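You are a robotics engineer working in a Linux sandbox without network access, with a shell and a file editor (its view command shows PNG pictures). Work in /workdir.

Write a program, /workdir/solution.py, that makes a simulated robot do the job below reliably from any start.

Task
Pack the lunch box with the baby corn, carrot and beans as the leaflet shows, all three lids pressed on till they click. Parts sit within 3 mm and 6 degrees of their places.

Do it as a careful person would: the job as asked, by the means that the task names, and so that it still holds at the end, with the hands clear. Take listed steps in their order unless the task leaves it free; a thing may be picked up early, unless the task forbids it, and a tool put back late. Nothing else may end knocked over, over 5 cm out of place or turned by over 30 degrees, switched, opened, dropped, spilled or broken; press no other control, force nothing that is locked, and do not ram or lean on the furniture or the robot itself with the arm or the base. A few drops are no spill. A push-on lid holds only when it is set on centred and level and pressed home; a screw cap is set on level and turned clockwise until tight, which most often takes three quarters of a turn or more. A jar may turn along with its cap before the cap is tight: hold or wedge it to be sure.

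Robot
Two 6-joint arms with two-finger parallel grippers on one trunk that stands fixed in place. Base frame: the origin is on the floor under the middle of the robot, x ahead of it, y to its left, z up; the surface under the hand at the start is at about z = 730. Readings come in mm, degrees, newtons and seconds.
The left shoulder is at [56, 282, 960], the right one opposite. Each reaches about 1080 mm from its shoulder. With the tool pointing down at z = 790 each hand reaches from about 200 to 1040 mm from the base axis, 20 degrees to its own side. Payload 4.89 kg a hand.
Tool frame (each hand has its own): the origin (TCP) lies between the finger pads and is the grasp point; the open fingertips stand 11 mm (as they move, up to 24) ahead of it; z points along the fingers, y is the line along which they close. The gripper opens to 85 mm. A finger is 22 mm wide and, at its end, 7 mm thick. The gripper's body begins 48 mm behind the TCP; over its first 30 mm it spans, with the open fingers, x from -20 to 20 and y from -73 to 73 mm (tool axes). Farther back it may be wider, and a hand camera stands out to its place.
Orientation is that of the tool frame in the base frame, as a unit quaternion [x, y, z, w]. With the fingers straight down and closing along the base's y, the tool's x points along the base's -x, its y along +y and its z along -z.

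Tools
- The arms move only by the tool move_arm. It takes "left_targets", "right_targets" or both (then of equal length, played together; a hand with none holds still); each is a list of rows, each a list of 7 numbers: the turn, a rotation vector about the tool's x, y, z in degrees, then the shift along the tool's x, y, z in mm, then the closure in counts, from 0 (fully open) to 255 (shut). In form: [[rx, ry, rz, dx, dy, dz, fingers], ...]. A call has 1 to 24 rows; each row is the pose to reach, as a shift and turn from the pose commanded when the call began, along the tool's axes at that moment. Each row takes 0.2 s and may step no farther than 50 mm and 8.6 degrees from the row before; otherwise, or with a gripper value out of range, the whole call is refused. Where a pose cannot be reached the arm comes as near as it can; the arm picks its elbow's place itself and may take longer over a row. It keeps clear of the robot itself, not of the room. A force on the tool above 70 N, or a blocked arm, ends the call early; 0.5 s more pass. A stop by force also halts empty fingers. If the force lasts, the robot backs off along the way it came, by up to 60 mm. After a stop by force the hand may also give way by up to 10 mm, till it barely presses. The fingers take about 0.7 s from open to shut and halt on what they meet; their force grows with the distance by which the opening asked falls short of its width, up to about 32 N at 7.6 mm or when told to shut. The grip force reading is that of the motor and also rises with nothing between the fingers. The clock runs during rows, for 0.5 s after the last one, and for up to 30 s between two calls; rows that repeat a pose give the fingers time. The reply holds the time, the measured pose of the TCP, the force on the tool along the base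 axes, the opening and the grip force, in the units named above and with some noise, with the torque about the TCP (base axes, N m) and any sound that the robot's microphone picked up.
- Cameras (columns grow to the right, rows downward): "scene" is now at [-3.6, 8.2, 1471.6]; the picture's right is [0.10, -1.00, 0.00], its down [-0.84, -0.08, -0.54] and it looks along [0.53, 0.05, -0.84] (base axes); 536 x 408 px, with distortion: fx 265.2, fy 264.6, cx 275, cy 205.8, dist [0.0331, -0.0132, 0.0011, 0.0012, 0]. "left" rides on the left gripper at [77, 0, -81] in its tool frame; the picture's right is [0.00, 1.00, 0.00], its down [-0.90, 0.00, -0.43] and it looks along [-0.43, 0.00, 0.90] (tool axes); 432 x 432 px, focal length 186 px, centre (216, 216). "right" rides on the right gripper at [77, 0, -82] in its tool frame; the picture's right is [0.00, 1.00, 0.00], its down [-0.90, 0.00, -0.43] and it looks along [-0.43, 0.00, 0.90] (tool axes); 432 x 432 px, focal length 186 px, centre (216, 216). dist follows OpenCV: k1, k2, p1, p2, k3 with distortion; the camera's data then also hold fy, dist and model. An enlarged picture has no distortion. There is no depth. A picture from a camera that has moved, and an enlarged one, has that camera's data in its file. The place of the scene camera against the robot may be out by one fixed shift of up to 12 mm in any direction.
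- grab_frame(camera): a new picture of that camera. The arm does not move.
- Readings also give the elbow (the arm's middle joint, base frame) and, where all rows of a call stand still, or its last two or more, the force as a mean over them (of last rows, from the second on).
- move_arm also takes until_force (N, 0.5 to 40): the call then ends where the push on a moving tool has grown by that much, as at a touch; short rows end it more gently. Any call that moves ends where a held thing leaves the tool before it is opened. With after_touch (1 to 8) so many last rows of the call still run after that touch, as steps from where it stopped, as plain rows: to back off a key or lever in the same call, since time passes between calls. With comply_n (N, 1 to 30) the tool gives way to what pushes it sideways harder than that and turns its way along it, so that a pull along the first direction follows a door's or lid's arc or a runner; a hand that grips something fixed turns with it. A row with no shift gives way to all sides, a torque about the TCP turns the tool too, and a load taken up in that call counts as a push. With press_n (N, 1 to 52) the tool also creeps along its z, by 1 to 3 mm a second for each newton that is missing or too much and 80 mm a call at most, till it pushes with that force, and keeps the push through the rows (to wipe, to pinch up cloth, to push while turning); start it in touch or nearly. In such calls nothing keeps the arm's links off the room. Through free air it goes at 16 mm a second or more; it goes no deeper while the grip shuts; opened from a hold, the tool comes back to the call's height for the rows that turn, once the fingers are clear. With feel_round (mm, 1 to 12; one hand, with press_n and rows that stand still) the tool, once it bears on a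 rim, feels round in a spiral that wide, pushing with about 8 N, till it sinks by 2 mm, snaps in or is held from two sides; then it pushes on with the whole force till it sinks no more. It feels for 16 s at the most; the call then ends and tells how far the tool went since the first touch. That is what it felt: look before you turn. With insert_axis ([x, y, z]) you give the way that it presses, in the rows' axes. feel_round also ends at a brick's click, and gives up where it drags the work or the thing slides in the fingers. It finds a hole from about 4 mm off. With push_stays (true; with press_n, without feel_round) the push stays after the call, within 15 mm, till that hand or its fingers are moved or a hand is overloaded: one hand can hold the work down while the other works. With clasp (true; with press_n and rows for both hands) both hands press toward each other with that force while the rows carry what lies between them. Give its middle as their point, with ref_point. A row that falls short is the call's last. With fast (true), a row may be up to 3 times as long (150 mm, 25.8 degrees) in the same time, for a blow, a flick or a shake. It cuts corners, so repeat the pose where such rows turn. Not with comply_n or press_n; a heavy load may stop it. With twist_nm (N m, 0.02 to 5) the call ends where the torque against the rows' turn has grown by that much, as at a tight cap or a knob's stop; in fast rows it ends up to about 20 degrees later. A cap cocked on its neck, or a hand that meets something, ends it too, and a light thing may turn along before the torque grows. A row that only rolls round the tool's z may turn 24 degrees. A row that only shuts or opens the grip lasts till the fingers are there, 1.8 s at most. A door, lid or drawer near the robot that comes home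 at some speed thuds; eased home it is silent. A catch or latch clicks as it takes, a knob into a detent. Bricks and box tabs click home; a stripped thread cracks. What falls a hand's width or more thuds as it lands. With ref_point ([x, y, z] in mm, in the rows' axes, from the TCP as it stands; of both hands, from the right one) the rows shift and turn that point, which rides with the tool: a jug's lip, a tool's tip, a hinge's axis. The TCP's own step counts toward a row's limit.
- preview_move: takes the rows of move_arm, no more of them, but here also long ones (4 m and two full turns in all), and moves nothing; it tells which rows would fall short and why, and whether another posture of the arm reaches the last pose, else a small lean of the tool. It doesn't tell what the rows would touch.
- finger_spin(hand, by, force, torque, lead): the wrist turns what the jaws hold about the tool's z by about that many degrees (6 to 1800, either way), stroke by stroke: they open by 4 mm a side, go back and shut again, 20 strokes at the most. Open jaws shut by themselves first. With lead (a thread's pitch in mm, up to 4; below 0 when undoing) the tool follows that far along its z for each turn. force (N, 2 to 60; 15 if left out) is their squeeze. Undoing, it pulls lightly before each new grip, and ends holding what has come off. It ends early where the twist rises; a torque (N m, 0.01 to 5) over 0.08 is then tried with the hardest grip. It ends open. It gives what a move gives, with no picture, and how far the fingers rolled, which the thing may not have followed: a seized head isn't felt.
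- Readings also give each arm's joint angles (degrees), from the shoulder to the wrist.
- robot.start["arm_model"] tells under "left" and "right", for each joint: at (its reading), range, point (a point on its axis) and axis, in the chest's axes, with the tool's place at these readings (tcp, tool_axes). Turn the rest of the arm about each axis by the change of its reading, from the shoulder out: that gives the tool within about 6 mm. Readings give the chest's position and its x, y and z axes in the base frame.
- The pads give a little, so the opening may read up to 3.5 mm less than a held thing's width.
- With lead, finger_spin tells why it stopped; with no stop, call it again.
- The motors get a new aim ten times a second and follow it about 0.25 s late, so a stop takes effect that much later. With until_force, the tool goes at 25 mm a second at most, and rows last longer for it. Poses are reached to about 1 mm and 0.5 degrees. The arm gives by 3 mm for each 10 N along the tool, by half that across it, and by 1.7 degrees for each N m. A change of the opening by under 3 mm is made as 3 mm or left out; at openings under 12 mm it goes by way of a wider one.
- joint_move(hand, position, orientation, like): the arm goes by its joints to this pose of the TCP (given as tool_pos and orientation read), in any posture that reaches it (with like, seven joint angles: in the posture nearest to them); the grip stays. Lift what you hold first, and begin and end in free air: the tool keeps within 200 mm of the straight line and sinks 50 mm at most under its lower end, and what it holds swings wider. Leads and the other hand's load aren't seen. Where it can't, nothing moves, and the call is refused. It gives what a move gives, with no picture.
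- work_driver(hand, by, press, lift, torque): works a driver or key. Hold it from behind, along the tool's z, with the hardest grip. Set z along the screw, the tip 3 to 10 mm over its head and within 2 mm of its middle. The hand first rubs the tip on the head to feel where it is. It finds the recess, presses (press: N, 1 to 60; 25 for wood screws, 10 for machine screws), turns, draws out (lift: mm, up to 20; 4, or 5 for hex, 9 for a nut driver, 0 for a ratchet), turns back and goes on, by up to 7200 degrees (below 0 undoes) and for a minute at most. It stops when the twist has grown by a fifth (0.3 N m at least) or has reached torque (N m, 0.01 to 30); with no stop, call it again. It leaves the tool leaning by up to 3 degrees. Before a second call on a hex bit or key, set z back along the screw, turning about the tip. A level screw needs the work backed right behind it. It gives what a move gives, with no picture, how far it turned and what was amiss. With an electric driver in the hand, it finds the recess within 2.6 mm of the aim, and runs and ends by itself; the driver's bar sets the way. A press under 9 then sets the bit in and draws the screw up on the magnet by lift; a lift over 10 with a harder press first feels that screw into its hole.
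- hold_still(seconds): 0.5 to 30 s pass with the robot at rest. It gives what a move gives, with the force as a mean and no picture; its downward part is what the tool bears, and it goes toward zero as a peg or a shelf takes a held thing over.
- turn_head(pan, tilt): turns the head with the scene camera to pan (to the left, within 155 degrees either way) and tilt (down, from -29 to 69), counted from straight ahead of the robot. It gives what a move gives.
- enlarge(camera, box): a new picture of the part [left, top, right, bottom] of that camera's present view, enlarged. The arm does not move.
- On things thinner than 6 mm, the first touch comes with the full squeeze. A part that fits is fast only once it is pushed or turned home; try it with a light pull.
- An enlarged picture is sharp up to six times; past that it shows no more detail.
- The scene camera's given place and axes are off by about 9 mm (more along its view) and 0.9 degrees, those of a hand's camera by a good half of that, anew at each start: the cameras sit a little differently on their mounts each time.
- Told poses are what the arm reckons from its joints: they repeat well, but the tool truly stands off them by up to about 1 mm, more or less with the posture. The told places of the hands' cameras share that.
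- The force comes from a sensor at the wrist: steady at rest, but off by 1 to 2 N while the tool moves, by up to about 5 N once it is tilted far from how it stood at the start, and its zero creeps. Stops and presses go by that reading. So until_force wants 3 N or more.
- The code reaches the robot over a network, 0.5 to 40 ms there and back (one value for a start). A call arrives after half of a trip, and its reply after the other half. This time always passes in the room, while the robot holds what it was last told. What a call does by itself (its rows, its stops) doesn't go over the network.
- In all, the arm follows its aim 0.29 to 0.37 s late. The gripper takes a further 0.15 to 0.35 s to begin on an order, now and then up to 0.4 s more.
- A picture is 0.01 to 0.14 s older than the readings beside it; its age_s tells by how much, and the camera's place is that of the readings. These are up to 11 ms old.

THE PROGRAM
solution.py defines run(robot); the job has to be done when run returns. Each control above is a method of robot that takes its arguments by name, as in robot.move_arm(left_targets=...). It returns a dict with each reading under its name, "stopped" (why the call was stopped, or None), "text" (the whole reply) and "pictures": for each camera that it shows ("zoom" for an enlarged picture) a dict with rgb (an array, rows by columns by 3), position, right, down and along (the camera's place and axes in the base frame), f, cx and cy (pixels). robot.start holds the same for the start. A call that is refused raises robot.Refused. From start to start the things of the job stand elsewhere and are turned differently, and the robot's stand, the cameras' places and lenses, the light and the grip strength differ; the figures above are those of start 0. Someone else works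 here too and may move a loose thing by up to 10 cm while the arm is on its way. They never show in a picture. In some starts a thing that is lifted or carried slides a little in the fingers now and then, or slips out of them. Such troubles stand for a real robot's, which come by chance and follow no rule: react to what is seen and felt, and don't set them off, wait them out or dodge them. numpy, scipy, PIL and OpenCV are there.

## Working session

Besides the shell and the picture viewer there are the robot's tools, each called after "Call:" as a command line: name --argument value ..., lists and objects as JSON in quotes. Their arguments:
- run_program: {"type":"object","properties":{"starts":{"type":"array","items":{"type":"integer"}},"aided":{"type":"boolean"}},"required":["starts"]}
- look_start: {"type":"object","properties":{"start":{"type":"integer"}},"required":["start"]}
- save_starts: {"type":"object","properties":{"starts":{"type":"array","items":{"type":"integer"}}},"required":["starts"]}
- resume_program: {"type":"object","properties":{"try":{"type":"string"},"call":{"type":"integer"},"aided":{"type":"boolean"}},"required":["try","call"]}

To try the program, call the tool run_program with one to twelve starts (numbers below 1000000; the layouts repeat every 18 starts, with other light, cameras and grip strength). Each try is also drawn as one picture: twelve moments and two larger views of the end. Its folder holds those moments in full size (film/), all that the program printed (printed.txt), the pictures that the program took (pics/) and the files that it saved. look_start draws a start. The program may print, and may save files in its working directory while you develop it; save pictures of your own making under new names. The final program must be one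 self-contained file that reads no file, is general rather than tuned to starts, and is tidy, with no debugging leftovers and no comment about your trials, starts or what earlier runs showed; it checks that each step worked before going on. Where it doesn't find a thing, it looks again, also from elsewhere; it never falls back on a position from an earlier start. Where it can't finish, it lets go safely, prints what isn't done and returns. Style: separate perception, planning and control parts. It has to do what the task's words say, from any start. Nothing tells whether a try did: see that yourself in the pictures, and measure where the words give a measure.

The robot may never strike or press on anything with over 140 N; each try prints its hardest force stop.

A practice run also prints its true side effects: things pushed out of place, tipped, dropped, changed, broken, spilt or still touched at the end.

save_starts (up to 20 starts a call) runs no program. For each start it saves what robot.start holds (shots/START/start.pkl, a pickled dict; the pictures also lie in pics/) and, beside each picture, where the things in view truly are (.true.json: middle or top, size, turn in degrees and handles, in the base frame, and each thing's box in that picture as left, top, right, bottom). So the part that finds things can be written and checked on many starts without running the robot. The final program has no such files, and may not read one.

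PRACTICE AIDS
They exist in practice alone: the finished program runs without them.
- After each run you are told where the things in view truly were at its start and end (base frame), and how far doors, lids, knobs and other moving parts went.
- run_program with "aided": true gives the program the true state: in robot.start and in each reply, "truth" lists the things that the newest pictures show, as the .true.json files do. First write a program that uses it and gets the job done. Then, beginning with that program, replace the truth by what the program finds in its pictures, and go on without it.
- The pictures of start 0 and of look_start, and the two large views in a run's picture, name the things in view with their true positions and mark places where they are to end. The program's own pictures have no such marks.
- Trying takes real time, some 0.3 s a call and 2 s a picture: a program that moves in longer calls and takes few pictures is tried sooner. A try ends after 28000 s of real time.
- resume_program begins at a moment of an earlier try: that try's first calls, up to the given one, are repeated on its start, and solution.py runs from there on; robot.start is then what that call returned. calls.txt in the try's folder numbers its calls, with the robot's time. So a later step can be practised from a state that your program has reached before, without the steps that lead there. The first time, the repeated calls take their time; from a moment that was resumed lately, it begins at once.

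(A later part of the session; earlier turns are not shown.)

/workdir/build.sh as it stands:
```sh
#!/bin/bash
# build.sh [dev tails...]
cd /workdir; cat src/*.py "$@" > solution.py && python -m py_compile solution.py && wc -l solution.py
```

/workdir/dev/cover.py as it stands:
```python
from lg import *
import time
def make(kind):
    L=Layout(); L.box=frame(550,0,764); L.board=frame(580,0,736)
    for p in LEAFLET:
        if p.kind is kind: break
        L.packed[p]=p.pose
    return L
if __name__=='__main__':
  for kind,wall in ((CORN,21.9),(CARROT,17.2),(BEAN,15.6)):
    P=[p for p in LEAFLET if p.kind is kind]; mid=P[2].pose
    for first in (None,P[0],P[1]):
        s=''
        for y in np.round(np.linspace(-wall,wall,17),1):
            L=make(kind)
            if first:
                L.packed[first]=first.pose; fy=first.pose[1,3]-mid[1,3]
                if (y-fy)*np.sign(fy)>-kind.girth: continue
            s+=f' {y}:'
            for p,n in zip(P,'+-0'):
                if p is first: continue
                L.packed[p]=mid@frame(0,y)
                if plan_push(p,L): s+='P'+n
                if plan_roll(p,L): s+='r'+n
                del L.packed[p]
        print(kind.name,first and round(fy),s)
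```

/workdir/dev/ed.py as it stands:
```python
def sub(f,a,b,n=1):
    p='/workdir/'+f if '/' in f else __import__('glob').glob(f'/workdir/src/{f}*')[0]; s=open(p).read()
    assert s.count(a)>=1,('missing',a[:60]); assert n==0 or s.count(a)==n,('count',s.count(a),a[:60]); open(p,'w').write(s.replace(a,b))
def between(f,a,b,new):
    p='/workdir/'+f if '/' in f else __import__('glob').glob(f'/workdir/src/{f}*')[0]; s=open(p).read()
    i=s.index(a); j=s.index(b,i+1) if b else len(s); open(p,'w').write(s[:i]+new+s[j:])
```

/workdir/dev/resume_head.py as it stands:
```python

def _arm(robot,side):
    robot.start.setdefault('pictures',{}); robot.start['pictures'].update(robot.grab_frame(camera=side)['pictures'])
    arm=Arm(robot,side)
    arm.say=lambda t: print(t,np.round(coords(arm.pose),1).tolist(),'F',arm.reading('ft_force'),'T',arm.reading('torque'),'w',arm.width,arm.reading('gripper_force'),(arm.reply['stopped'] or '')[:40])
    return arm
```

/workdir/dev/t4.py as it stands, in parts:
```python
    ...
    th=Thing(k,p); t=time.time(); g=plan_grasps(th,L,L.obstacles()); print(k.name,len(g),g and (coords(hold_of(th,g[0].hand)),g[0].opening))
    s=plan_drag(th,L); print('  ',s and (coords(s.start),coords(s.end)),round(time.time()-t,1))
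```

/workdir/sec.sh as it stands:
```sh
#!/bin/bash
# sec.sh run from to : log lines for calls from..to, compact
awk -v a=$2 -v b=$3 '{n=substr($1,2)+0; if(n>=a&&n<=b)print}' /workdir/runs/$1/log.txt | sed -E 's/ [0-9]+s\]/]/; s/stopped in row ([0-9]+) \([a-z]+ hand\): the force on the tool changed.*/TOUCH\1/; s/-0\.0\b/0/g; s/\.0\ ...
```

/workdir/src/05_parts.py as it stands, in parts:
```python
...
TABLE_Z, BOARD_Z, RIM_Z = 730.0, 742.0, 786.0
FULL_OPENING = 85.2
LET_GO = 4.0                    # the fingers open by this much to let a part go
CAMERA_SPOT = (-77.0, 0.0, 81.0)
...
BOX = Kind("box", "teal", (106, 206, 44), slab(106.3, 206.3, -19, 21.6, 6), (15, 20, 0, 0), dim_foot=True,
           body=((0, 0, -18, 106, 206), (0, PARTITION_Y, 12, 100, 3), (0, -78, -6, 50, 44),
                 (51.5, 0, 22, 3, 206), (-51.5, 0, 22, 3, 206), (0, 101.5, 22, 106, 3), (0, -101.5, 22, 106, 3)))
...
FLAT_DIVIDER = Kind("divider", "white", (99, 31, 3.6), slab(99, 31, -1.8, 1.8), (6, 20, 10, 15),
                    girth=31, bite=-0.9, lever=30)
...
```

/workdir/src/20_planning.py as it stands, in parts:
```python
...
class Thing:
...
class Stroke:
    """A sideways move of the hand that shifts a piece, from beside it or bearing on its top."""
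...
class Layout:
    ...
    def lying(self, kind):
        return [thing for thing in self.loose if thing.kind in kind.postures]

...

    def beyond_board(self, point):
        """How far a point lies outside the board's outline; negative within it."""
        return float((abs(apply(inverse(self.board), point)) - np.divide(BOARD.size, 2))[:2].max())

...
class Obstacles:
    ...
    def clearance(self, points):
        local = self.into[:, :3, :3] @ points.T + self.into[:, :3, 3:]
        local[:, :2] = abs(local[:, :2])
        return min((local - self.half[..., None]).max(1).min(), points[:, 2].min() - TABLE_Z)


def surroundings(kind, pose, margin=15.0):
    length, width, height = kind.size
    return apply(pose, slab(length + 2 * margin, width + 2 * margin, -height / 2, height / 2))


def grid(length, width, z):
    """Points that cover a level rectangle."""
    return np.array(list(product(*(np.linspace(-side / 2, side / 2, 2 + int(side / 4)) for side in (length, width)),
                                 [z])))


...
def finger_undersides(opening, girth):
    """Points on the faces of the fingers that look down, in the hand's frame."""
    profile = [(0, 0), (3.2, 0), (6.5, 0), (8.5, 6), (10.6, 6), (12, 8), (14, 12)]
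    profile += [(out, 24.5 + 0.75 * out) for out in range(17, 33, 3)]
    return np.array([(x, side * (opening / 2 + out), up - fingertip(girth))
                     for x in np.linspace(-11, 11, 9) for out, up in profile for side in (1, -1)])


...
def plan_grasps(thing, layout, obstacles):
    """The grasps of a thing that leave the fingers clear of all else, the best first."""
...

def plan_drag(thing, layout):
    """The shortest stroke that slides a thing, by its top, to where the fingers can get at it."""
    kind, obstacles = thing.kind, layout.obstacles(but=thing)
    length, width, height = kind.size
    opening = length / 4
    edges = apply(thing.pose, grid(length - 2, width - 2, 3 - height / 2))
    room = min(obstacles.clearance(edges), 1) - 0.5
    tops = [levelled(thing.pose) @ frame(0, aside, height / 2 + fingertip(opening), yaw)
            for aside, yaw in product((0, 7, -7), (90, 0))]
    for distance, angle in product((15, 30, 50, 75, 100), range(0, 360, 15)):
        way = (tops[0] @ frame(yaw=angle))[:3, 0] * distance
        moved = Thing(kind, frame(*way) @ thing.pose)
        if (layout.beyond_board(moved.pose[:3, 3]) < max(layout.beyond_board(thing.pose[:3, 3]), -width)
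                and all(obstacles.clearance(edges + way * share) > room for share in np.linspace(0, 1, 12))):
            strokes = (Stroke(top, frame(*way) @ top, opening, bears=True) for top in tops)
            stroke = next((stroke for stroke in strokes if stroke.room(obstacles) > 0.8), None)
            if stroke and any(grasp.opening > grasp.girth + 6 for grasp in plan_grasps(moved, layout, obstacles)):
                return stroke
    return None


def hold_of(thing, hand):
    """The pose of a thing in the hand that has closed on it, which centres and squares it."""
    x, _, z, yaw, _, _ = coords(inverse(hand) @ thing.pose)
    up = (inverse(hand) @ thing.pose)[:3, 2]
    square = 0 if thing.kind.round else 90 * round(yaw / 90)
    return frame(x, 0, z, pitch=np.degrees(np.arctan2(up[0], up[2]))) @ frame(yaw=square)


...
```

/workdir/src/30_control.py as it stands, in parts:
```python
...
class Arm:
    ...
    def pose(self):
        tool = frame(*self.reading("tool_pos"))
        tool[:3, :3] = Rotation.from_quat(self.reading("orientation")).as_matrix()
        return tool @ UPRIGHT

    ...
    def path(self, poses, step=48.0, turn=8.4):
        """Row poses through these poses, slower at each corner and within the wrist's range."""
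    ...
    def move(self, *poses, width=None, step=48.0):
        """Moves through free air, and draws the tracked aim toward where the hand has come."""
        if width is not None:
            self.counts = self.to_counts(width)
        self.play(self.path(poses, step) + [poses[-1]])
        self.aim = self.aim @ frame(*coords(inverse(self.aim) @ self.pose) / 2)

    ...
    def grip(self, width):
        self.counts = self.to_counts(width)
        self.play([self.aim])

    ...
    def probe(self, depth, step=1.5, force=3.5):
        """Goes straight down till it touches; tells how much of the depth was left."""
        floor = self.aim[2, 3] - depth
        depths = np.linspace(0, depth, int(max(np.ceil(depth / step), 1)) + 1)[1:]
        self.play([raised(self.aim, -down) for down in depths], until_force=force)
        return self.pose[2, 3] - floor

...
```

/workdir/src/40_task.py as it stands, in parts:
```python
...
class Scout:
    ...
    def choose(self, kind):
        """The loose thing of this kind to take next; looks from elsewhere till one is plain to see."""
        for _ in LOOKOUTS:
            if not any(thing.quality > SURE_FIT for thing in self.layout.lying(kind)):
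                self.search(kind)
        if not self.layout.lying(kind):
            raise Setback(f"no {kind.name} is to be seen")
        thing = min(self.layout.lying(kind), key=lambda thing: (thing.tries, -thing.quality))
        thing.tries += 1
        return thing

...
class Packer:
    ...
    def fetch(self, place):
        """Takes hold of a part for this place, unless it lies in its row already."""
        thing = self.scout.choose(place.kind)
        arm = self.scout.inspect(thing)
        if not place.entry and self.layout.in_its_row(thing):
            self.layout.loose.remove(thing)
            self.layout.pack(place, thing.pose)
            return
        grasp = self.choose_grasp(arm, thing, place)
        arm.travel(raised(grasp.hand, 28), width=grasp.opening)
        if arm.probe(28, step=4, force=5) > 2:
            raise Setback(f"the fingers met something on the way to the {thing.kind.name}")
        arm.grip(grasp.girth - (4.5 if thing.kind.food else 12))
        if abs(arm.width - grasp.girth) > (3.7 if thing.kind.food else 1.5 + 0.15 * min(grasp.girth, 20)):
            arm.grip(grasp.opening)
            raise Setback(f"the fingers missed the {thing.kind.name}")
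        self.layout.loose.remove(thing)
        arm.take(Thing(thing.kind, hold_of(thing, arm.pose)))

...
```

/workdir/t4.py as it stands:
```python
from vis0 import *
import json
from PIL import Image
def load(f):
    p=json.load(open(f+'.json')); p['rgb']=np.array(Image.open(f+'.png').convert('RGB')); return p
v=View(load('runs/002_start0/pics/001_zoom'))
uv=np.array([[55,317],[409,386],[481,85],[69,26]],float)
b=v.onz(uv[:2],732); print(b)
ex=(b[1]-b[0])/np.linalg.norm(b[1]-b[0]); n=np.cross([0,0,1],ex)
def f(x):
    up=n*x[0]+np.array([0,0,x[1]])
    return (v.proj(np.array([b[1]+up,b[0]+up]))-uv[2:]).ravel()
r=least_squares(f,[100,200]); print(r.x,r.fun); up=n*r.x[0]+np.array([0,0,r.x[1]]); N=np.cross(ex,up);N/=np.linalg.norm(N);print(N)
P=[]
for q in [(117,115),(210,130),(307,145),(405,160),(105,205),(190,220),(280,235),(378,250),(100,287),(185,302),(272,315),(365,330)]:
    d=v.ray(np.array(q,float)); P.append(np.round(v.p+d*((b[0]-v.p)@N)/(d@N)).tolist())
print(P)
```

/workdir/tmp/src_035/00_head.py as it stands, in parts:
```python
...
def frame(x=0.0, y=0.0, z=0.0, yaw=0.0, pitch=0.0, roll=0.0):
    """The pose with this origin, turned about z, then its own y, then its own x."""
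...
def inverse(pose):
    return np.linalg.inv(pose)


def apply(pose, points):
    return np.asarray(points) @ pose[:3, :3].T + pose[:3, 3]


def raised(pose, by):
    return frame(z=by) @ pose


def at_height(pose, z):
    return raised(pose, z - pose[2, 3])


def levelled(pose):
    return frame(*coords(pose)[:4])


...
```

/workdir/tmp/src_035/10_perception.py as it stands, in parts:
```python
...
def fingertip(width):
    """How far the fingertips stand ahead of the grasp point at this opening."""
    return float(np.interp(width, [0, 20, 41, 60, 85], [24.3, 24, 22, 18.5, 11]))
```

Call:
resume_program --try "039_start6" --call 232 --aided true

```text
start 6: the program ran to its end; ended at 260 s after 8 calls; force stops 0; side effects: lb divider0 is still touched; picture: runs/041_start6/film.png
truly, at the start (base frame, mm): divider middle [597.0, 5.0, 757.0], turned 0.0 degrees; divider middle [597.0, -145.0, 757.0], turned 0.0 degrees; baby corn cob middle [701.0, 161.0, 737.0], turned -124.0 degrees; carrot baton middle [411.0, 107.0, 748.0], turned 86.0 degrees; trimmed bean middle [346.0, 159.0, 747.0], turned -44.0 degrees; baby corn cob middle [656.0, -100.0, 749.0], turned 73.0 degrees; carrot baton middle [497.0, 332.0, 748.0], turned 103.0 degrees; trimmed bean middle [601.0, 325.0, 747.0], turned -17.0 degrees; baby corn cob middle [647.0, 24.0, 749.0], turned 123.0 degrees; carrot baton middle [480.0, 111.0, 748.0], turned 82.0 degrees; trimmed bean middle [320.0, 28.0, 735.0], turned 86.0 degrees; sauce pot middle [372.0, -165.0, 753.0], turned 88.0 degrees; short chopstick middle [365.0, -345.0, 754.0], turned -90.0 degrees; short chopstick middle [405.0, -345.0, 754.0], turned -90.0 degrees; sauce pot lid middle [453.0, -320.0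, 748.0], turned -90.0 degrees; lunch box lid middle [600.0, -397.0, 752.0], turned 85.0 degrees
truly, at the end (base frame, mm): divider middle [553.0, 20.0, 776.0], turned 13.0 degrees; divider middle [474.0, -29.0, 761.0], turned -90.0 degrees; baby corn cob middle [701.0, 161.0, 737.0], turned -124.0 degrees; carrot baton middle [411.0, 107.0, 748.0], turned 86.0 degrees; trimmed bean middle [346.0, 159.0, 747.0], turned -44.0 degrees; baby corn cob middle [656.0, -100.0, 749.0], turned 73.0 degrees; carrot baton middle [497.0, 332.0, 748.0], turned 103.0 degrees; trimmed bean middle [601.0, 325.0, 747.0], turned -17.0 degrees; baby corn cob middle [647.0, 24.0, 749.0], turned 123.0 degrees; carrot baton middle [480.0, 111.0, 748.0], turned 83.0 degrees; trimmed bean middle [320.0, 28.0, 735.0], turned 86.0 degrees; sauce pot middle [372.0, -165.0, 753.0], turned 88.0 degrees; short chopstick middle [365.0, -345.0, 754.0], turned -90.0 degrees; short chopstick middle [405.0, -345.0, 754.0], turned -90.0 degrees; sauce pot lid middle [453.0, -320.0, 748.0], turned -90.0 degrees; chopstick cover middle [506.0, -345.0, 749.0], turned -90.0 degrees
start [552.7, 50.0, 767.7, 92.8, 0.2, 0.0] F [-0.3, 0.4, 0.2] T [-0.04, -0.05, -0.01] w 43.6 0.0 
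up [552.7, 49.9, 773.3, 92.8, 0.2, 0.0] F [0.2, -0.4, -0.9] T [0.08, 0.02, -0.02] w 37.6 0.1 
touch [552.6, 49.9, 765.0, 92.8, 0.2, 0.0] F [0.1, 0.5, 0.7] T [-0.06, 0.0, -0.01] w 37.6 0.0 stopped in row 11 (right hand): the forc
grip 34 [552.7, 49.9, 765.3, 92.8, -0.0, 0.0] F [0.6, 0.6, 1.1] T [-0.05, -0.03, -0.01] w 34.3 0.7 
grip 31 [552.4, 50.1, 765.6, 92.8, -0.0, 0.0] F [-1.2, 0.0, 1.5] T [-0.04, -0.06, -0.01] w 30.7 7.7 
grip 28 [552.5, 50.1, 765.6, 92.8, -0.0, 0.0] F [-0.4, 0.1, 2.9] T [-0.05, -0.01, 0.0] w 30.7 17.5 
grip 25 [552.6, 50.1, 765.6, 92.8, -0.0, 0.0] F [0.1, -0.2, 2.9] T [0.0, 0.03, -0.01] w 30.7 29.2 

right_joint angles: [32.3, 41.7, 0.0, 91.7, 133.4, 90.0, -60.4]
right_elbow: [294.9, -263.0, 1277.1]
right joints allow a turn about the tool's z of: [230.0, -110.0]
chest position: [0.0, 0.0, 960.0]
chest axes: [[1.0, 0.0, 0.0001], [0.0, 1.0, 0.0], [-0.0001, 0.0, 1.0]]
head pan, tilt: [-5.8, 56.1]
lift [552.1, 49.8, 797.6, 92.8, -0.0, 0.0] F [0.5, 0.0, -0.7] T [0.01, 0.08, -0.02] w 30.7 28.5
```

```bash
cd /workdir && cat > dev/exp_flat.py <<'EOF'

def run(robot):
    arm=_arm(robot,'right'); base=arm.aim; say=arm.say
    for op,tw in ((43,19),(43,24),(36,19),(36,24)):
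        arm.move(raised(base,6),width=op)
        arm.probe(12,step=1,force=3.5); say(f'touch {op}')
        arm.grip(tw); say(f'grip {tw}')
        arm.grip(43)
EOF
./build.sh dev/resume_head.py dev/exp_flat.py; for i in 2 4 7; do echo == $i; grep -nE "PRINT|GRASP divider|^\[[0-9]+ [0-9]+s\] fit #[0-9]+ fetch/inspect divider" runs/039_start$i/log.txt | cut -c1-180 | head -14; done
```

```text
1760 solution.py
== 2
86:[74 85s] fit #124 fetch/inspect divider [597.1, -195.0, 757.5, 90.0, -0.0, -0.2] d [0.0, -0.1, -0.0, 0.0, -0.0, -0.1] q 0.76 ERR [0.1, 0.0, 0.5] 0.0 0
88:[75 85s] GRASP divider [597.1, -195.0, 757.5, 90.0, -0.0, 0.0] hold [-0.0, 0.0, -23.7, -180.0, -0.0, 0.0] 15.6 -6.5
116:[98 138s] PRINT Trying again: the divider does not go in
139:[115 173s] PRINT Trying again: the divider does not go in
147:[122 187s] PRINT Trying again: the divider has to be taken afresh
160:[138 199s] fit #142 fetch/inspect divider [445.9, 21.2, 757.4, 0.1, -0.1, 0.3] d [0.1, 0.1, -0.1, -0.1, -0.1, 0.1] q 1.0 ERR [0.9, 0.2, 0.4] 90.0 0
162:[139 199s] GRASP divider [445.9, 21.2, 757.5, 0.1, -0.0, 0.0] hold [-0.0, 0.0, -23.7, 0.0, -0.0, 0.0] 15.6 -6.5
196:[169 233s] fit #158 fetch/inspect divider [597.9, -44.4, 757.8, 90.1, -0.1, 0.4] d [0.1, 0.2, 0.3, 0.0, -0.1, 0.2] q 0.94 ERR [0.9, 0.6, 0.8] 0.0 0
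198:[170 233s] GRASP divider [597.9, -44.4, 757.5, 90.1, -0.0, 0.0] hold [0.0, 0.0, -23.7, -180.0, -0.0, 0.0] 15.6 -6.5
205:[176 247s] PRINT Trying again: dropped
216:[190 253s] fit #165 fetch/inspect divider [556.8, -79.8, 744.2, 96.5, -0.5, 3.1] d [-0.5, 0.3, 0.5, 1.0, -2.1, -1.2] q 0.89 ERR [1.8, 0.2, 0.2] -51.0 90
233:[204 279s] PRINT Trying again: the fingers could not get at the divider
244:[218 287s] fit #172 fetch/inspect divider [557.0, -80.1, 744.5, 96.5, -0.5, 0.9] d [-0.1, 0.2, 0.6, 0.3, -1.1, -0.5] q 0.98 ERR [1.0, -0.1, 0.5] -55.0 90
257:[228 309s] PRINT Trying again: the fingers could not get at the divider
== 4
96:[83 82s] fit #134 fetch/inspect divider [546.7, 55.1, 757.4, 90.0, 0.2, -0.0] d [-0.2, -0.2, -0.1, -0.1, 0.2, -0.1] q 0.87 ERR [-0.3, 0.1, 0.4] 0.0 0
98:[84 82s] GRASP divider [546.7, 55.1, 757.5, 90.0, -0.0, 0.0] hold [0.0, 0.0, -23.7, -180.0, -0.0, 0.0] 15.6 -6.5
130:[111 134s] PRINT Trying again: the divider does not go in
151:[126 167s] PRINT Trying again: the divider does not go in
159:[133 179s] PRINT Trying again: the divider has to be taken afresh
167:[144 186s] fit #148 fetch/inspect divider [415.6, 119.6, 757.7, 0.2, -0.1, -0.2] d [0.0, -0.1, 0.2, -0.0, -0.0, -0.0] q 0.96 ERR [-0.4, -0.4, -0.3] 90.0 0
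169:[145 186s] GRASP divider [415.6, 119.6, 757.5, 0.2, -0.0, 0.0] hold [0.0, 0.0, -23.7, 0.0, -0.0, 0.0] 15.6 -6.5
203:[175 222s] fit #164 fetch/inspect divider [545.9, -95.1, 757.3, 90.0, -0.0, -0.4] d [0.0, -0.1, -0.1, 0.1, -0.0, -0.1] q 0.79 ERR [-1.1, -0.1, 0.3] 0.0 0
205:[176 222s] GRASP divider [545.9, -95.1, 757.5, 90.0, -0.0, 0.0] hold [0.0, 0.0, -23.7, 0.0, -0.0, 0.0] 15.6 -6.5
212:[182 234s] PRINT Trying again: dropped
223:[196 240s] fit #171 fetch/inspect divider [518.0, -79.9, 744.5, 73.2, 0.9, 1.1] d [0.1, 0.4, 0.9, -0.2, 1.1, 0.2] q 1.0 ERR [-1.0, 0.1, 0.5] 140.0 90
236:[206 262s] PRINT Trying again: the fingers could not get at the divider
247:[220 271s] fit #178 fetch/inspect divider [518.3, -79.7, 745.0, 73.2, 1.3, 1.2] d [0.2, 0.5, 1.4, -0.2, 1.6, 0.3] q 1.0 ERR [-0.7, 0.3, 1.0] 138.0 90
259:[229 291s] PRINT Trying again: the fingers could not get at the divider
== 7
99:[83 84s] fit #137 fetch/inspect divider [546.8, 55.1, 757.7, 90.1, 0.1, -0.2] d [0.0, 0.1, 0.2, -0.1, 0.1, -0.2] q 0.87 ERR [-0.2, 0.1, 0.7] 0.0 0
101:[84 84s] GRASP divider [546.8, 55.1, 757.5, 90.1, -0.0, 0.0] hold [0.0, 0.0, -23.7, -180.0, -0.0, 0.0] 15.6 -6.5
128:[106 131s] PRINT Trying again: the divider does not go in
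151:[123 165s] PRINT Trying again: the divider does not go in
159:[130 180s] PRINT Trying again: the divider has to be taken afresh
170:[144 186s] fit #154 fetch/inspect divider [434.4, 177.5, 757.7, 135.0, 0.0, -0.3] d [0.1, 0.1, 0.2, -0.0, 0.0, -0.2] q 1.0 ERR [-0.6, 0.5, 0.7] 45.0 0
172:[145 186s] GRASP divider [434.4, 177.5, 757.5, 135.0, -0.0, 0.0] hold [0.0, 0.0, -23.7, -180.0, -0.0, 0.0] 15.6 -6.5
205:[174 223s] fit #170 fetch/inspect divider [547.0, -94.7, 757.5, 90.0, -0.1, -0.0] d [-0.0, -0.0, -0.0, 0.0, -0.0, -0.0] q 0.76 ERR [-0.0, 0.3, 0.5] 0.0 0
207:[175 223s] GRASP divider [547.0, -94.7, 757.5, 90.0, -0.0, 0.0] hold [0.0, 0.0, -23.7, 0.0, -0.0, 0.0] 15.6 -6.5
212:[179 231s] PRINT Trying again: stopped in row 6 (right hand): the held thing left the tool; the commanded pose is now the measured one
224:[194 237s] fit #178 fetch/inspect divider [531.3, -91.6, 751.2, 90.1, 0.0, -29.3] d [0.0, 0.3, -1.2, -0.1, -0.9, -6.2] q 1.0 ERR [0.3, 0.4, 0.2] -180.0 121
236:[203 257s] PRINT Trying again: the fingers could not get at the divider
247:[217 265s] fit #185 fetch/inspect divider [531.2, -91.6, 750.9, 90.1, -0.3, -29.2] d [0.3, 0.3, -3.5, -0.3, -3.0, -3.0] q 1.0 ERR [0.2, 0.4, -0.1] -180.0 121
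261:[228 288s] PRINT Trying again: the fingers could not get at the divider
```

Call:
resume_program --try "039_start6" --call 232

```text
start 6: the program ran to its end; ended at 278 s after 17 calls; force stops 0; side effects: none; picture: runs/042_start6/film.png
truly, at the start (base frame, mm): divider middle [597.0, 5.0, 757.0], turned 0.0 degrees; divider middle [597.0, -145.0, 757.0], turned 0.0 degrees; baby corn cob middle [701.0, 161.0, 737.0], turned -124.0 degrees; carrot baton middle [411.0, 107.0, 748.0], turned 86.0 degrees; trimmed bean middle [346.0, 159.0, 747.0], turned -44.0 degrees; baby corn cob middle [656.0, -100.0, 749.0], turned 73.0 degrees; carrot baton middle [497.0, 332.0, 748.0], turned 103.0 degrees; trimmed bean middle [601.0, 325.0, 747.0], turned -17.0 degrees; baby corn cob middle [647.0, 24.0, 749.0], turned 123.0 degrees; carrot baton middle [480.0, 111.0, 748.0], turned 82.0 degrees; trimmed bean middle [320.0, 28.0, 735.0], turned 86.0 degrees; sauce pot middle [372.0, -165.0, 753.0], turned 88.0 degrees; short chopstick middle [365.0, -345.0, 754.0], turned -90.0 degrees; short chopstick middle [405.0, -345.0, 754.0], turned -90.0 degrees; sauce pot lid middle [453.0, -320.0, 748.0], turned -90.0 degrees; lunch box lid middle [600.0, -397.0, 752.0], turned 85.0 degrees
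truly, at the end (base frame, mm): divider middle [554.0, 19.0, 744.0], turned 116.0 degrees; divider middle [474.0, -29.0, 761.0], turned -90.0 degrees; baby corn cob middle [701.0, 161.0, 737.0], turned -124.0 degrees; carrot baton middle [411.0, 107.0, 748.0], turned 86.0 degrees; trimmed bean middle [346.0, 159.0, 747.0], turned -44.0 degrees; baby corn cob middle [656.0, -100.0, 749.0], turned 73.0 degrees; carrot baton middle [497.0, 332.0, 748.0], turned 103.0 degrees; trimmed bean middle [601.0, 325.0, 747.0], turned -17.0 degrees; baby corn cob middle [647.0, 24.0, 749.0], turned 123.0 degrees; carrot baton middle [480.0, 111.0, 748.0], turned 83.0 degrees; trimmed bean middle [320.0, 28.0, 735.0], turned 86.0 degrees; sauce pot middle [372.0, -165.0, 753.0], turned 88.0 degrees; short chopstick middle [365.0, -345.0, 754.0], turned -90.0 degrees; short chopstick middle [405.0, -345.0, 754.0], turned -90.0 degrees; sauce pot lid middle [453.0, -320.0, 748.0], turned -90.0 degrees; chopstick cover middle [506.0, -345.0, 749.0], turned -90.0 degrees
touch 43 [552.6, 49.9, 764.2, 92.8, -0.0, 0.0] F [-0.5, -0.2, 0.7] T [0.04, -0.08, -0.01] w 43.6 0.0 stopped in row 12 (right hand): the forc
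grip 19 [552.7, 50.0, 765.4, 92.8, -0.0, 0.0] F [0.5, -1.0, 3.7] T [0.03, 0.06, -0.01] w 30.7 38.4 
touch 43 [552.7, 50.1, 764.3, 92.8, -0.0, 0.0] F [0.1, -0.2, 1.0] T [0.04, -0.04, -0.02] w 42.9 0.1 stopped in row 12 (right hand): the forc
grip 24 [552.7, 49.6, 765.5, 92.8, -0.0, 0.0] F [-1.1, -0.4, 2.9] T [0.06, -0.1, -0.03] w 30.7 36.3 
touch 36 [552.5, 49.5, 765.0, 92.8, -0.0, 0.0] F [-0.4, -0.4, 0.4] T [0.08, -0.07, -0.01] w 36.0 0.1 stopped in row 12 (right hand): the forc
grip 19 [552.5, 49.5, 765.5, 92.8, -0.0, 0.0] F [0.0, -0.9, 1.9] T [0.15, 0.01, 0.01] w 30.7 37.8 
touch 36 [552.6, 49.7, 765.0, 92.8, -0.0, 0.0] F [-0.1, -0.2, 0.7] T [0.06, -0.05, -0.02] w 36.0 0.1 stopped in row 12 (right hand): the forc
grip 24 [552.7, 49.6, 765.8, 92.8, 0.3, 0.0] F [-0.1, -0.8, 2.6] T [0.12, -0.02, -0.02] w 30.7 37.4
```

```bash
cd /workdir && ./sec.sh 039_start4 196 207 200; echo; ./sec.sh 039_start7 194 204 200; echo; ./sec.sh 039_start2 190 205 200
```

```text
[196] fit #171 inspect divider [518,-79.9,744.5,73.2,0.9,1.1] d [0.1,0.4,0.9,-0.2,1.1,0.2] q 1 ERR [-1,0.1,0.5] 140 90
[196] recognise #172 inspect divider [518,-79.9,744.5,73.2,0.9,1.1] d [0.1,0.4,0.9,-0.2,0.9,1.1] q 1 ERR [-1,0.1,0.5] 140 90
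[197] r choose_grasp/sweep/travel 17 [518.6,-79.9,813.9,-16.7,0.3,-0.2] F [0,0.1,1] T [-0.02,0.02,0.02] w 24.8 0 
[198] r choose_grasp/sweep/settle 3 [517.3,-79.9,814.5,-16.7,-0.3,-0.2] F [0.6,0,0.6] T [0.01,0.08,0.04] w 24.8 0 
[199] r choose_grasp/sweep/settle 3 [518.4,-79.2,814.3,-16.7,-0.3,-0.2] F [0.7,-0.1,0.7] T [0.03,0.12,0.03] w 24.8 0.1 
[200] r choose_grasp/sweep/settle 3 [518.2,-79.6,814,-16.7,-0.3,-0.2] F [0.2,0.4,0.6] T [-0.05,0.05,0.02] w 24.8 0 
[201] r choose_grasp/sweep/settle 3 [517.7,-80,814.3,-16.7,-0.3,-0.2] F [-0.3,-0.1,0.2] T [0.03,-0.04,0.04] w 24.8 0.1 
[201] SETTLE 4 [0.59,0.13,-0.25,0.09,0.32,-0.16] [-0.24,-0.23,0.15,0.09,-0.26,-0.19]
[202] r choose_grasp/sweep/probe 14 [518.1,-79.6,773.2,-16.7,-0.3,-0.2] F [0,0,0.6] T [0.01,0.02,0] w 24.8 0.3 
[203] r choose_grasp/sweep/probe 7 [518.6,-79.7,769.1,-16.7,-0.3,-0.2] F [-0.1,-0.3,1.2] T [0.02,-0.02,0.03] w 24.8 0 TOUCH6
[204] r choose_grasp/sweep 1 [518.6,-79.7,769,-16.6,-0.2,-0.1] F [-0.5,-0.6,3.5] T [0.06,0,0.02] w 24.8 0 
[205] r choose_grasp/sweep 12 [521.8,-66.1,768.9,-16.9,0.1,-0.1] F [-1.2,-2,4.3] T [0.03,0.07,0] w 24.8 0 
[206] r choose_grasp/sweep 1 [522.5,-65.6,769.1,-16.9,0.1,-0.1] F [-1.1,-1.9,4.8] T [0,0.11,0.01] w 24.8 0.1 
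[206] PRINT Trying again: the fingers could not get at the divider
[207] r recover 3 [522.4,-65.6,769.1,-16.9,0,0] F [0.3,-1.3,3.9] T [0.03,0.07,0.01] w 24.8 0.2 

[194] fit #178 inspect divider [531.3,-91.6,751.2,90.1,0,-29.3] d [0,0.3,-1.2,-0.1,-0.9,-6.2] q 1 ERR [0.3,0.4,0.2] -180 121
[194] recognise #179 inspect divider [531.3,-91.6,751.2,90.1,0,-29.2] d [0,-0.2,-1.2,0.3,0,-29.2] q 1 ERR [0.3,0.4,0.2] -180 121
[195] r choose_grasp/sweep/travel 15 [524.4,-91.5,821.5,0.1,0.2,0] F [-0.4,-0.1,-0.5] T [0,-0.06,0] w 24.4 0 
[196] r choose_grasp/sweep/settle 3 [524.4,-92.2,821.9,0.1,0.2,0] F [0.1,0.1,-0.7] T [-0.02,0.01,0] w 24.4 0.1 
[197] r choose_grasp/sweep/settle 3 [524.4,-91.9,821.5,0.1,0.2,0] F [-0.6,0.4,-0.3] T [-0.05,-0.09,0.01] w 24.4 0.1 
[197] SETTLE 2 [0.14,0.24,-0.07,0.05,0.23,0] [0.14,-0.16,-0.07,0.05,0.23,0]
[198] r choose_grasp/sweep/probe 14 [524.3,-91.2,780.9,0.1,0.2,0] F [-0.6,-0.1,0] T [-0.01,-0.09,0] w 24.4 0.1 
[199] r choose_grasp/sweep/probe 7 [524.2,-91.2,779,0.1,0.2,0] F [-1,-0.1,0] T [0,-0.12,0] w 24.4 0 TOUCH4
[200] r choose_grasp/sweep 1 [524.2,-91.2,778.9,0.1,0.1,0] F [-0.9,-0.2,2] T [0,-0.1,-0.01] w 24.4 0.1 
[201] r choose_grasp/sweep 12 [514.3,-102.4,778.1,0.1,0.2,0] F [-0.1,0,-1] T [0,-0.01,-0.01] w 24.4 0 
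[202] r choose_grasp/sweep 1 [513.2,-102.7,778.1,0.1,0.2,0] F [-0.5,0.1,-0.8] T [-0.02,-0.07,-0.01] w 24.4 0 
[203] r choose_grasp/sweep 1 [513.2,-102.7,778.1,0.1,0.2,0] F [-0.3,-0.1,-0.7] T [0.01,-0.03,-0.02] w 24.4 0.2 
[203] PRINT Trying again: the fingers could not get at the divider
[204] r recover 3 [513.2,-102.7,778.1,0.1,0.2,0] F [-0.3,0,-0.8] T [0.01,-0.03,-0.01] w 24.4 0 

[190] fit #165 inspect divider [556.8,-79.8,744.2,96.5,-0.5,3.1] d [-0.5,0.3,0.5,1,-2.1,-1.2] q 0.89 ERR [1.8,0.2,0.2] -51 90
[190] recognise #166 inspect divider [556.8,-79.8,744.1,96.5,-0.5,2.9] d [-0.5,0.2,0.5,0.8,-0.5,2.9] q 0.89 ERR [1.8,0.2,0.1] -51 90
[191] l choose_grasp/sweep/travel 16 [556.1,-79.6,814.5,6.3,-0.2,0.1] F [0.4,0.2,0.6] T [-0.04,0.05,0.01] w 24.5 0.1 
[192] l choose_grasp/sweep/settle 3 [557.8,-79.9,813.9,6.8,0.2,0.1] F [0.3,-0.2,1.2] T [0.06,0.07,0] w 24.8 0 
[193] l choose_grasp/sweep/settle 3 [556.8,-80.2,814.4,6.7,0.2,0.1] F [0.1,-0.1,0.7] T [0.02,0.02,0.01] w 24.5 0.1 
[194] l choose_grasp/sweep/settle 3 [556.1,-79.7,814.3,6.2,0.1,0] F [0.6,0.3,0.7] T [-0.04,0.09,0.02] w 24.8 0.1 
[195] l choose_grasp/sweep/settle 3 [557.1,-79.9,814.4,6.3,0,0] F [1.2,-0.1,0.6] T [0.02,0.18,0.01] w 24.8 0 
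[196] l choose_grasp/sweep/settle 3 [556.4,-79.8,814.4,6.3,0,0] F [0.4,-0.3,0.4] T [0.06,0.04,0.01] w 24.5 0 
[197] l choose_grasp/sweep/settle 3 [557.1,-80.2,814.4,6.3,0,0] F [0.5,-0.4,1.3] T [0.06,0.07,0.03] w 24.5 0.1 
[198] l choose_grasp/sweep/settle 3 [557.1,-79.5,814.1,6.4,0,0] F [0.7,0.3,1] T [-0.06,0.1,0] w 24.8 0 
[199] l choose_grasp/sweep/settle 3 [557,-80.2,814.2,6.3,0,0] F [0,0.3,1.1] T [-0.05,0.02,-0.02] w 24.8 0 
[199] SETTLE 8 [-0.69,0.4,0.35,-0.15,-0.24,0.1] [0.13,-0.3,0.05,-0.15,0,0]
[200] l choose_grasp/sweep/probe 14 [557.1,-80.3,773.6,6.4,0,0] F [-0.1,-0.3,0.6] T [0.03,-0.01,0.01] w 24.5 0.1 
[201] l choose_grasp/sweep/probe 7 [557.4,-80.4,769.6,6.4,0,0] F [0.3,-0.2,1.1] T [0.04,0.04,0] w 24.8 0 TOUCH6
[202] l choose_grasp/sweep 1 [557.4,-80.5,769.6,6.4,0,0] F [0.2,-0.1,3.5] T [0.06,0.07,-0.01] w 24.8 0.4 
[203] l choose_grasp/sweep 11 [567.2,-88.2,769.6,6.3,0.1,0] F [-1.9,1,5] T [0.04,0.02,0] w 24.8 0.6 
[204] l choose_grasp/sweep 1 [568.7,-89.2,769.7,6.3,0.1,0] F [-1.9,1.2,4] T [0.01,0.04,0] w 24.8 0.4 
[204] PRINT Trying again: the fingers could not get at the divider
[205] l recover 3 [568.7,-89.3,769.6,6.3,0.1,0] F [-1.6,1,4.1] T [0.03,0.05,0] w 24.8 0.1 
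```

```bash
cd /workdir/dev && cat ed.py | head -20; cat t4.py | head -40; cat > /tmp/e1.py <<'EOF'
import sys; sys.path.insert(0,'/workdir/dev')
from ed import *
between('20','def plan_drag(','def hold_of(','''def plan_shove(thing, layout):
    """The shortest stroke that pushes a thing to where the fingers can get at it."""
    kind, obstacles = thing.kind, layout.obstacles(but=thing)
    length, width, height = kind.size
    edges = apply(thing.pose, grid(length - 2, width - 2, 3 - height / 2))
    room = min(obstacles.clearance(edges), 0) - 1.5
    floor = at_height(levelled(thing.pose), surroundings(kind, thing.pose, 0)[:, 2].min())
    for distance, yaw in product((15, 30, 50, 75, 100), (90, -90, 0, 180)):
        depth, face = (width, length) if yaw % 180 else (length, width)
        heading, opening = floor @ frame(yaw=yaw), face / 4
        way = heading[:3, 0] * distance
        moved = Thing(kind, frame(*way) @ thing.pose)
        if (layout.beyond_board(moved.pose[:3, 3]) < max(layout.beyond_board(thing.pose[:3, 3]) + 20, -width)
                and all(obstacles.clearance(edges + way * share) > room for share in np.linspace(0, 1, 12))):
            touches = (heading @ frame(-(depth + FINGER_WIDTH) / 2, 0, up + fingertip(opening)) for up in (1, 2.5, 4))
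            strokes = (Stroke(touch @ frame(-3), touch @ frame(distance), opening) for touch in touches)
            stroke = next((stroke for stroke in strokes if stroke.room(obstacles) > 0.8), None)
            if stroke and any(grasp.opening > grasp.girth + 6 for grasp in plan_grasps(moved, layout, obstacles)):
                return stroke
    return None


''')
sub('40','plan_drag','plan_shove')
sub('05','FULL_OPENING = 85.2\n','FULL_OPENING, FINGER_WIDTH = 85.2, 22.0\n')
sub('20','for x in np.linspace(-11, 11, 9) for out, up in profile for side in (1, -1)])','for x in np.linspace(-0.5, 0.5, 9) * FINGER_WIDTH for out, up in profile for side in (1, -1)])')
sub('40','''        arm.grip(grasp.girth - (4.5''','''        if thing.kind is FLAT_DIVIDER:      # so thin that the fingertips have to rest on the surface
            arm.probe(5, step=1)
        arm.grip(grasp.girth - (4.5''')
sub('40','''        thing = min(self.layout.lying(kind), key=lambda thing: (thing.tries, -thing.quality))
''','''        thing = min(self.layout.lying(kind),
                    key=lambda thing: (not self.layout.in_the_way(thing), thing.tries, -thing.quality))
''')
sub('20','''    def beyond_board(self, point):''','''    def in_the_way(self, thing):
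        """Whether a loose thing lies in the box or across its rim."""
        points = apply(inverse(self.box) @ thing.pose, grid(*thing.kind.size[:2], 0))
        return (abs(points) < np.divide(BOX.size, 2) - 2)[:, :2].all(1).any()

    def beyond_board(self, point):''')
EOF
python /tmp/e1.py; grep -n "def plan_shove" -B3 ../src/20*; grep -n "def hold_of" -B4 ../src/20*
```

```text
def sub(f,a,b,n=1):
    p='/workdir/'+f if '/' in f else __import__('glob').glob(f'/workdir/src/{f}*')[0]; s=open(p).read()
    assert s.count(a)>=1,('missing',a[:60]); assert n==0 or s.count(a)==n,('count',s.count(a),a[:60]); open(p,'w').write(s.replace(a,b))
def between(f,a,b,new):
    p='/workdir/'+f if '/' in f else __import__('glob').glob(f'/workdir/src/{f}*')[0]; s=open(p).read()
    i=s.index(a); j=s.index(b,i+1) if b else len(s); open(p,'w').write(s[:i]+new+s[j:])
from cover import *
L=make(DIVIDER); L.box=frame(623,30,764); L.board=frame(653,30,736); L.holders=[(frame(747,y,757.5,90),DIVIDER.holder) for y in (105,-45)]
for k,p in [(FLAT_DIVIDER,frame(708,-44,743.8,107)),(FLAT_DIVIDER,frame(695,30,743.8,90)),(FLAT_DIVIDER,frame(623,50,747.8,10)),(FLAT_DIVIDER,frame(623,112,747.8,0)),(FLAT_DIVIDER,frame(655,50,747.8,90)),(BEAN,frame(471.9,219,735,99.5)),(BEAN,frame(477.5,219,735,90)),(CARROT,frame(563,30,748,90))]:
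    th=Thing(k,p); t=time.time(); g=plan_grasps(th,L,L.obstacles()); print(k.name,len(g),g and (coords(hold_of(th,g[0].hand)),g[0].opening))
    s=plan_drag(th,L); print('  ',s and (coords(s.start),coords(s.end)),round(time.time()-t,1))
196-    return sorted(grasps, key=lambda grasp: grasp.cost)
197-
198-
199:def plan_shove(thing, layout):
217-                return stroke
218-    return None
219-
220-
221:def hold_of(thing, hand):
```

```bash
cd /workdir && ./sec.sh 039_start1 108 113 200; echo; ./sec.sh 039_start5 133 138 200; echo; grep -E "PRINT|GRASP divider|^\[[0-9]+ [0-9]+s\] fit #[0-9]+ fetch/inspect divider|NOTE divider" runs/039_start3/log.txt | cut -c1-200 | head -20
```

```text
[108] GRASP divider [625.7,-0.8,749.8,91.2,-0.2,-25.5] hold [-36,0,-17.2,-180,0,0] 43 0.3
[109] l travel 8 [626.5,-37.1,794.9,-88.7,0.5,-0.2] F [-0.2,0.1,0.4] T [-0.03,-0.03,0.03] w 42.8 0.1 
[110] l probe 7 [626.7,-37,767,-88.7,0.5,-0.2] F [-0.5,0.3,0.9] T [-0.04,-0.09,0.03] w 42.8 0.1 
[111] l grip 1 [628.3,-37.1,772.2,-88.9,0.2,0] F [0.5,1.7,11.9] T [0.02,0.12,-0.05] w 19.2 13.5 
[112] l grip 1 [628.1,-37.3,771.9,-89,0.1,-0.1] F [0,0.4,0.3] T [-0.06,0,0] w 43.3 0.2 
[112] PRINT Trying again: the fingers missed the divider
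[113] l recover 3 [628.1,-37.2,771.8,-89,0.1,-0.1] F [0.1,0.3,0.1] T [-0.04,0.01,0.01] w 43.3 0.2 

[133] GRASP divider [654.7,41.3,775.6,156,31.2,-13.3] hold [-34.1,0,-20.8,-180,0,0] 43 -4
[134] l travel 8 [671.4,34,838.9,-23.9,-31.3,-0.1] F [-0.5,0.2,0.1] T [-0.04,-0.04,-0.02] w 43.6 0 
[135] l probe 7 [671.6,33.8,810.8,-23.9,-31.3,-0.1] F [0,-0.1,0.8] T [0.02,0.1,0] w 43.6 0.2 
[136] l grip 1 [671.4,34.6,814.6,-24,-31.5,-0.3] F [-2.6,2.7,6.9] T [-0.11,-0.01,-0.08] w 17.6 8.1 
[137] l grip 1 [671.2,34.9,815.4,-24,-31.3,-0.2] F [-0.6,-0.4,0.6] T [0.07,-0.01,0.01] w 43.2 0.1 
[137] PRINT Trying again: the fingers missed the divider
[138] l recover 3 [671.2,34.9,815.5,-24,-31.3,-0.2] F [-0.5,-0.3,0.5] T [0.05,0.01,0] w 43.2 0 

[69 66s] NOTE divider [[747.0, 104.0, 758.0, 90.0], [747.0, -46.0, 758.0, 90.0]] of [([747.0, 104.0], 0.78), ([747.0, -46.0], 0.77), ([747.0, 105.0], 0.76), ([747.0, -45.0], 0.75), ([773.0, -349.0], 0
[82 84s] fit #139 fetch/inspect divider [747.2, 104.6, 757.4, 90.0, -0.0, -0.2] d [-0.0, -0.0, -0.1, -0.0, 0.0, -0.0] q 0.75 ERR [0.2, -0.4, 0.4] 0.0 0
[83 84s] GRASP divider [747.2, 104.6, 757.5, 90.0, -0.0, 0.0] hold [-0.0, 0.0, -23.7, -180.0, -0.0, 0.0] 15.6 -6.5
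[89 97s] PRINT Trying again: dropped
[128 108s] fit #165 fetch/inspect divider [695.2, 67.0, 774.3, -14.7, 35.7, -8.2] d [-2.3, 0.7, 2.6, -0.1, 0.9, 1.2] q 1.0 ERR [0.2, -0.0, 0.3] 0.0 83
[129 108s] GRASP divider [695.2, 67.0, 774.3, -14.7, 35.7, -8.2] hold [-25.3, 0.0, -20.3, 0.0, -0.0, 0.0] 43.0 -5.8
[133 117s] PRINT Trying again: the fingers missed the divider
[149 128s] fit #173 fetch/inspect divider [747.3, -45.2, 757.7, 89.9, 0.1, -0.1] d [-0.1, 0.1, 0.2, -0.0, 0.1, -0.1] q 0.76 ERR [0.3, -0.2, 0.7] 0.0 0
[150 128s] GRASP divider [747.3, -45.2, 757.5, 89.9, -0.0, 0.0] hold [0.0, 0.0, -23.7, 0.0, -0.0, 0.0] 15.6 -6.5
[158 143s] PRINT Trying again: the divider hangs askew in the fingers
[166 158s] PRINT Trying again: the divider has to be taken afresh
[181 166s] fit #186 fetch/inspect divider [611.7, -110.5, 757.8, 0.1, 0.1, -0.4] d [-0.1, 0.2, 0.3, -0.0, 0.1, -0.2] q 0.93 ERR [-0.3, -0.5, 0.8] -90.0 0
[182 166s] GRASP divider [611.7, -110.5, 757.5, 0.1, -0.0, 0.0] hold [0.0, 0.0, -23.7, 0.0, -0.0, 0.0] 15.6 -6.5
[190 180s] PRINT Trying again: the divider hangs askew in the fingers
[198 196s] PRINT Trying again: the divider has to be taken afresh
[213 203s] fit #199 fetch/inspect divider [613.1, -110.4, 757.3, 0.1, -0.0, -0.3] d [0.0, -0.2, -0.2, -0.0, -0.0, -0.1] q 0.95 ERR [0.1, -0.4, 0.3] -90.0 0
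[214 203s] GRASP divider [613.2, -110.4, 757.5, 0.1, -0.0, 0.0] hold [0.0, 0.0, -23.7, 0.0, -0.0, 0.0] 15.6 -6.5
[222 215s] PRINT Trying again: the divider hangs askew in the fingers
[230 231s] PRINT Trying again: the divider has to be taken afresh
[245 237s] fit #212 fetch/inspect divider [612.5, -110.3, 757.2, 0.0, -0.1, -0.4] d [0.1, -0.2, -0.3, 0.1, -0.1, -0.1] q 0.95 ERR [0.5, -0.3, 0.2] -90.0 0
```

```bash
cd /workdir && cat dev/low2.py | head -30; python dev/low2.py 035 corn | cut -c1-150 | head -45; python dev/low2.py 039 corn | cut -c1-150
```

```text
"""low2.py prefix kind: slant, hold fit, stop, and how the piece then lay"""
import sys,re,glob,ast
rows=[]
for d in sorted(glob.glob(f'/workdir/runs/{sys.argv[1]}*')):
    kind=None; pend=None; prev=[]; fits=[]
    for l in open(d+'/log.txt'):
        m=re.search(r'===== ([a-z ]+) \[',l)
        if m:
            if m[1]!=kind: prev=[]
            kind=m[1]; pend=None; fits=[]
        if not kind or sys.argv[2] not in kind: continue
        m=re.search(r'check_hold .* d (\[.*?\]) q (\S+)',l)
        if m: fits.append((ast.literal_eval(m[1]),float(m[2])))
        m=re.search(r'RELEASE (\[.*\])',l)
        if m: rel=ast.literal_eval(m[1])
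        m=re.search(r'lower/(settle|move) \d+ (\[.*?\])',l)
        if m and not pend: z0=ast.literal_eval(m[2])[2]
        m=re.search(r'SETTLE \d+ \[.*?\] (\[.*\])',l)
        if m and not pend: dz=ast.literal_eval(m[1])[2]
        m=re.search(r'lower/probe \d+ (\[.*?\]) F (\[.*?\]).* w (\S+) (\S+)(.*)',l)
        if m and not pend:
            z=ast.literal_eval(m[1])[2]; F=ast.literal_eval(m[2])
            k=1 if fits[1][1]*.95>fits[0][1] else 0
            pend=(-rel[3],f"{d[-3:]} w{m[3]} fit{k} dx{fits[k][0][0]:+.1f} ({fits[1][0][0]:+.1f} p{fits[2][0][4]:+.1f} q{fits[1][1]}) left{z-(z0-dz-48):.1f} F{F[2]}{'T' if 'stopped' in m[5] else ''}")
        m=re.search(r'ROW [a-z ]+ v\d+ (\[.*?\]\]) true',l)
        if m:
            now=ast.literal_eval(m[1])
            if pend: rows.append((pend[0],f"s{pend[0]:.0f} {pend[1]} -> {now[-1]}")); pend=None
            prev=now
for s,r in sorted(rows): print(r)
s-0 103 w11.6 fit0 dx-0.5 (-0.6 p+3.0 q1.0) left0.6 F1.3 -> [0.3, -13.9, -0.1]
s-0 101 w15.0 fit0 dx+0.1 (+0.1 p+0.6 q0.96) left1.3 F1.2T -> [-0.9, -15.9, -0.2]
s-0 105 w14.8 fit0 dx+0.0 (+0.1 p+1.7 q0.97) left1.4 F1.0T -> [-1.2, -15.2, 0.1]
s-0 110 w14.8 fit0 dx+0.2 (+0.3 p+0.5 q0.97) left1.2 F0.4T -> [-0.7, -15.6, -0.1]
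s0 107 w15.0 fit0 dx+0.3 (+0.5 p+1.7 q0.97) left1.4 F-0.6T -> [-0.1, -16.1, -0.1]
s0 109 w14.8 fit0 dx+0.2 (+0.3 p+1.3 q0.95) left1.6 F0.8T -> [-0.1, -15.4, 0.4]
s1 100 w11.2 fit1 dx-1.7 (-1.7 p+1.7 q0.99) left0.9 F0.8 -> [-0.1, -10.6, -0.1]
s1 104 w11.7 fit0 dx-0.3 (-0.4 p+2.3 q1.0) left0.5 F1.0 -> [0.2, -10.3, -0.1]
s1 111 w11.2 fit1 dx-2.2 (-2.2 p+0.4 q1.0) left0.2 F1.6 -> [0.8, -10.4, -0.0]
s3 106 w14.7 fit0 dx+0.1 (+0.1 p+2.7 q0.97) left1.2 F1.2T -> [0.3, -12.6, 0.0]
s8 110 w11.5 fit0 dx+0.0 (+0.0 p+2.0 q0.99) left0.4 F-0.1 -> [-0.1, 10.4, -0.4]
s10 100 w11.6 fit0 dx-0.4 (-0.5 p+1.8 q1.0) left0.8 F0.1 -> [0.1, 11.0, 0.3]
s16 105 w14.8 fit0 dx-0.4 (-0.8 p+3.1 q0.56) left1.2 F-0.2T -> [0.4, 0.4, 0.4]
s16 107 w14.3 fit0 dx+0.2 (+0.4 p+8.9 q0.59) left0.9 F-0.2T -> [0.7, -0.6, -0.2]
s16 109 w14.8 fit1 dx-0.6 (-0.6 p+5.1 q0.71) left1.2 F0.0T -> [0.2, 0.1, -0.1]
s16 110 w14.8 fit0 dx-0.2 (-0.3 p+6.0 q0.53) left0.9 F2.5 -> [1.4, -0.2, 0.1]
s16 104 w14.8 fit0 dx+0.5 (+1.0 p-1.3 q0.36) left0.5 F2.3 -> [0.9, 0.1, -0.4]
s16 101 w15.0 fit0 dx-0.1 (-0.1 p+12.6 q0.6) left1.8 F-0.2T -> [1.1, 0.4, 0.2]
s16 111 w14.7 fit1 dx+0.6 (+0.6 p+0.3 q0.54) left1.0 F0.3T -> [1.5, -0.1, -0.0]
s17 103 w14.8 fit0 dx+0.4 (+0.7 p-2.0 q0.44) left1.5 F0.1T -> [1.1, -0.1, -0.4]
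s18 106 w13.2 fit0 dx-0.3 (-0.4 p+13.0 q0.65) left0.7 F0.9 -> [-1.0, 1.2, 3.1]
s24 111 w15.2 fit0 dx+0.6 (+0.9 p-0.8 q1.0) left0.2 F0.7T -> [0.8, -5.5, -1.2]
s24 107 w15.0 fit0 dx+0.0 (+0.0 p+2.3 q0.96) left0.9 F0.3 -> [2.6, 5.9, 0.2]
s25 103 w14.8 fit0 dx+0.0 (+0.1 p+0.9 q0.97) left0.7 F3.5 -> [3.6, 7.0, 0.4]
s25 106 w14.7 fit0 dx+0.2 (+0.3 p+2.6 q0.96) left1.9 F1.0T -> [4.0, 6.5, 0.5]
s25 109 w15.5 fit0 dx+0.0 (+0.1 p-0.6 q0.99) left1.0 F0.6T -> [2.5, 12.6, -1.5]
s25 105 w14.8 fit0 dx-0.1 (-0.2 p+2.3 q0.96) left0.9 F-1.3T -> [3.7, 6.5, -0.1]
s26 101 w15.0 fit0 dx+0.2 (+0.3 p+1.1 q0.97) left0.7 F-0.2T -> [3.6, 7.0, -0.2]
s26 104 w14.8 fit0 dx+0.6 (+1.0 p-0.3 q0.96) left1.4 F0.9T -> [2.5, 6.1, 0.3]
s1 rt1 w11.6 fit0 dx-0.2 (-0.3 p+1.7 q1.0) left0.8 F0.7 -> [-0.1, -10.4, -0.7]
s2 rt4 w14.7 fit0 dx-0.1 (-0.2 p+5.3 q0.97) left1.3 F1.0T -> [0.2, -12.5, 0.4]
s8 rt1 w11.2 fit0 dx-0.6 (-0.7 p+1.3 q1.0) left0.2 F0.6 -> [-1.1, 7.5, 0.5]
s13 rt1 w11.6 fit0 dx-0.2 (-0.2 p+2.0 q1.0) left0.4 F1.7 -> [-1.3, -0.6, -0.1]
s16 rt4 w14.7 fit0 dx-0.2 (-0.4 p+4.2 q0.99) left0.8 F-0.6T -> [0.0, 0.0, 0.1]
s29 rt4 w14.7 fit0 dx-0.6 (-0.8 p+4.0 q0.99) left1.3 F-1.7T -> [3.0, 2.3, 1.3]
```

```bash
cd /workdir && python dev/low2.py 035 bean | cut -c1-150 | awk '{print $1,$2,$4,$5,$9,$10,$12,$13,$14}' | paste - - | column -t; python dev/low2.py 035 carrot | awk '{print $1,$2,$4,$5,$9,$10,$12,$13,$14}' | paste - - | column -t
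```

```text
bash: column: command not found
bash: column: command not found
```

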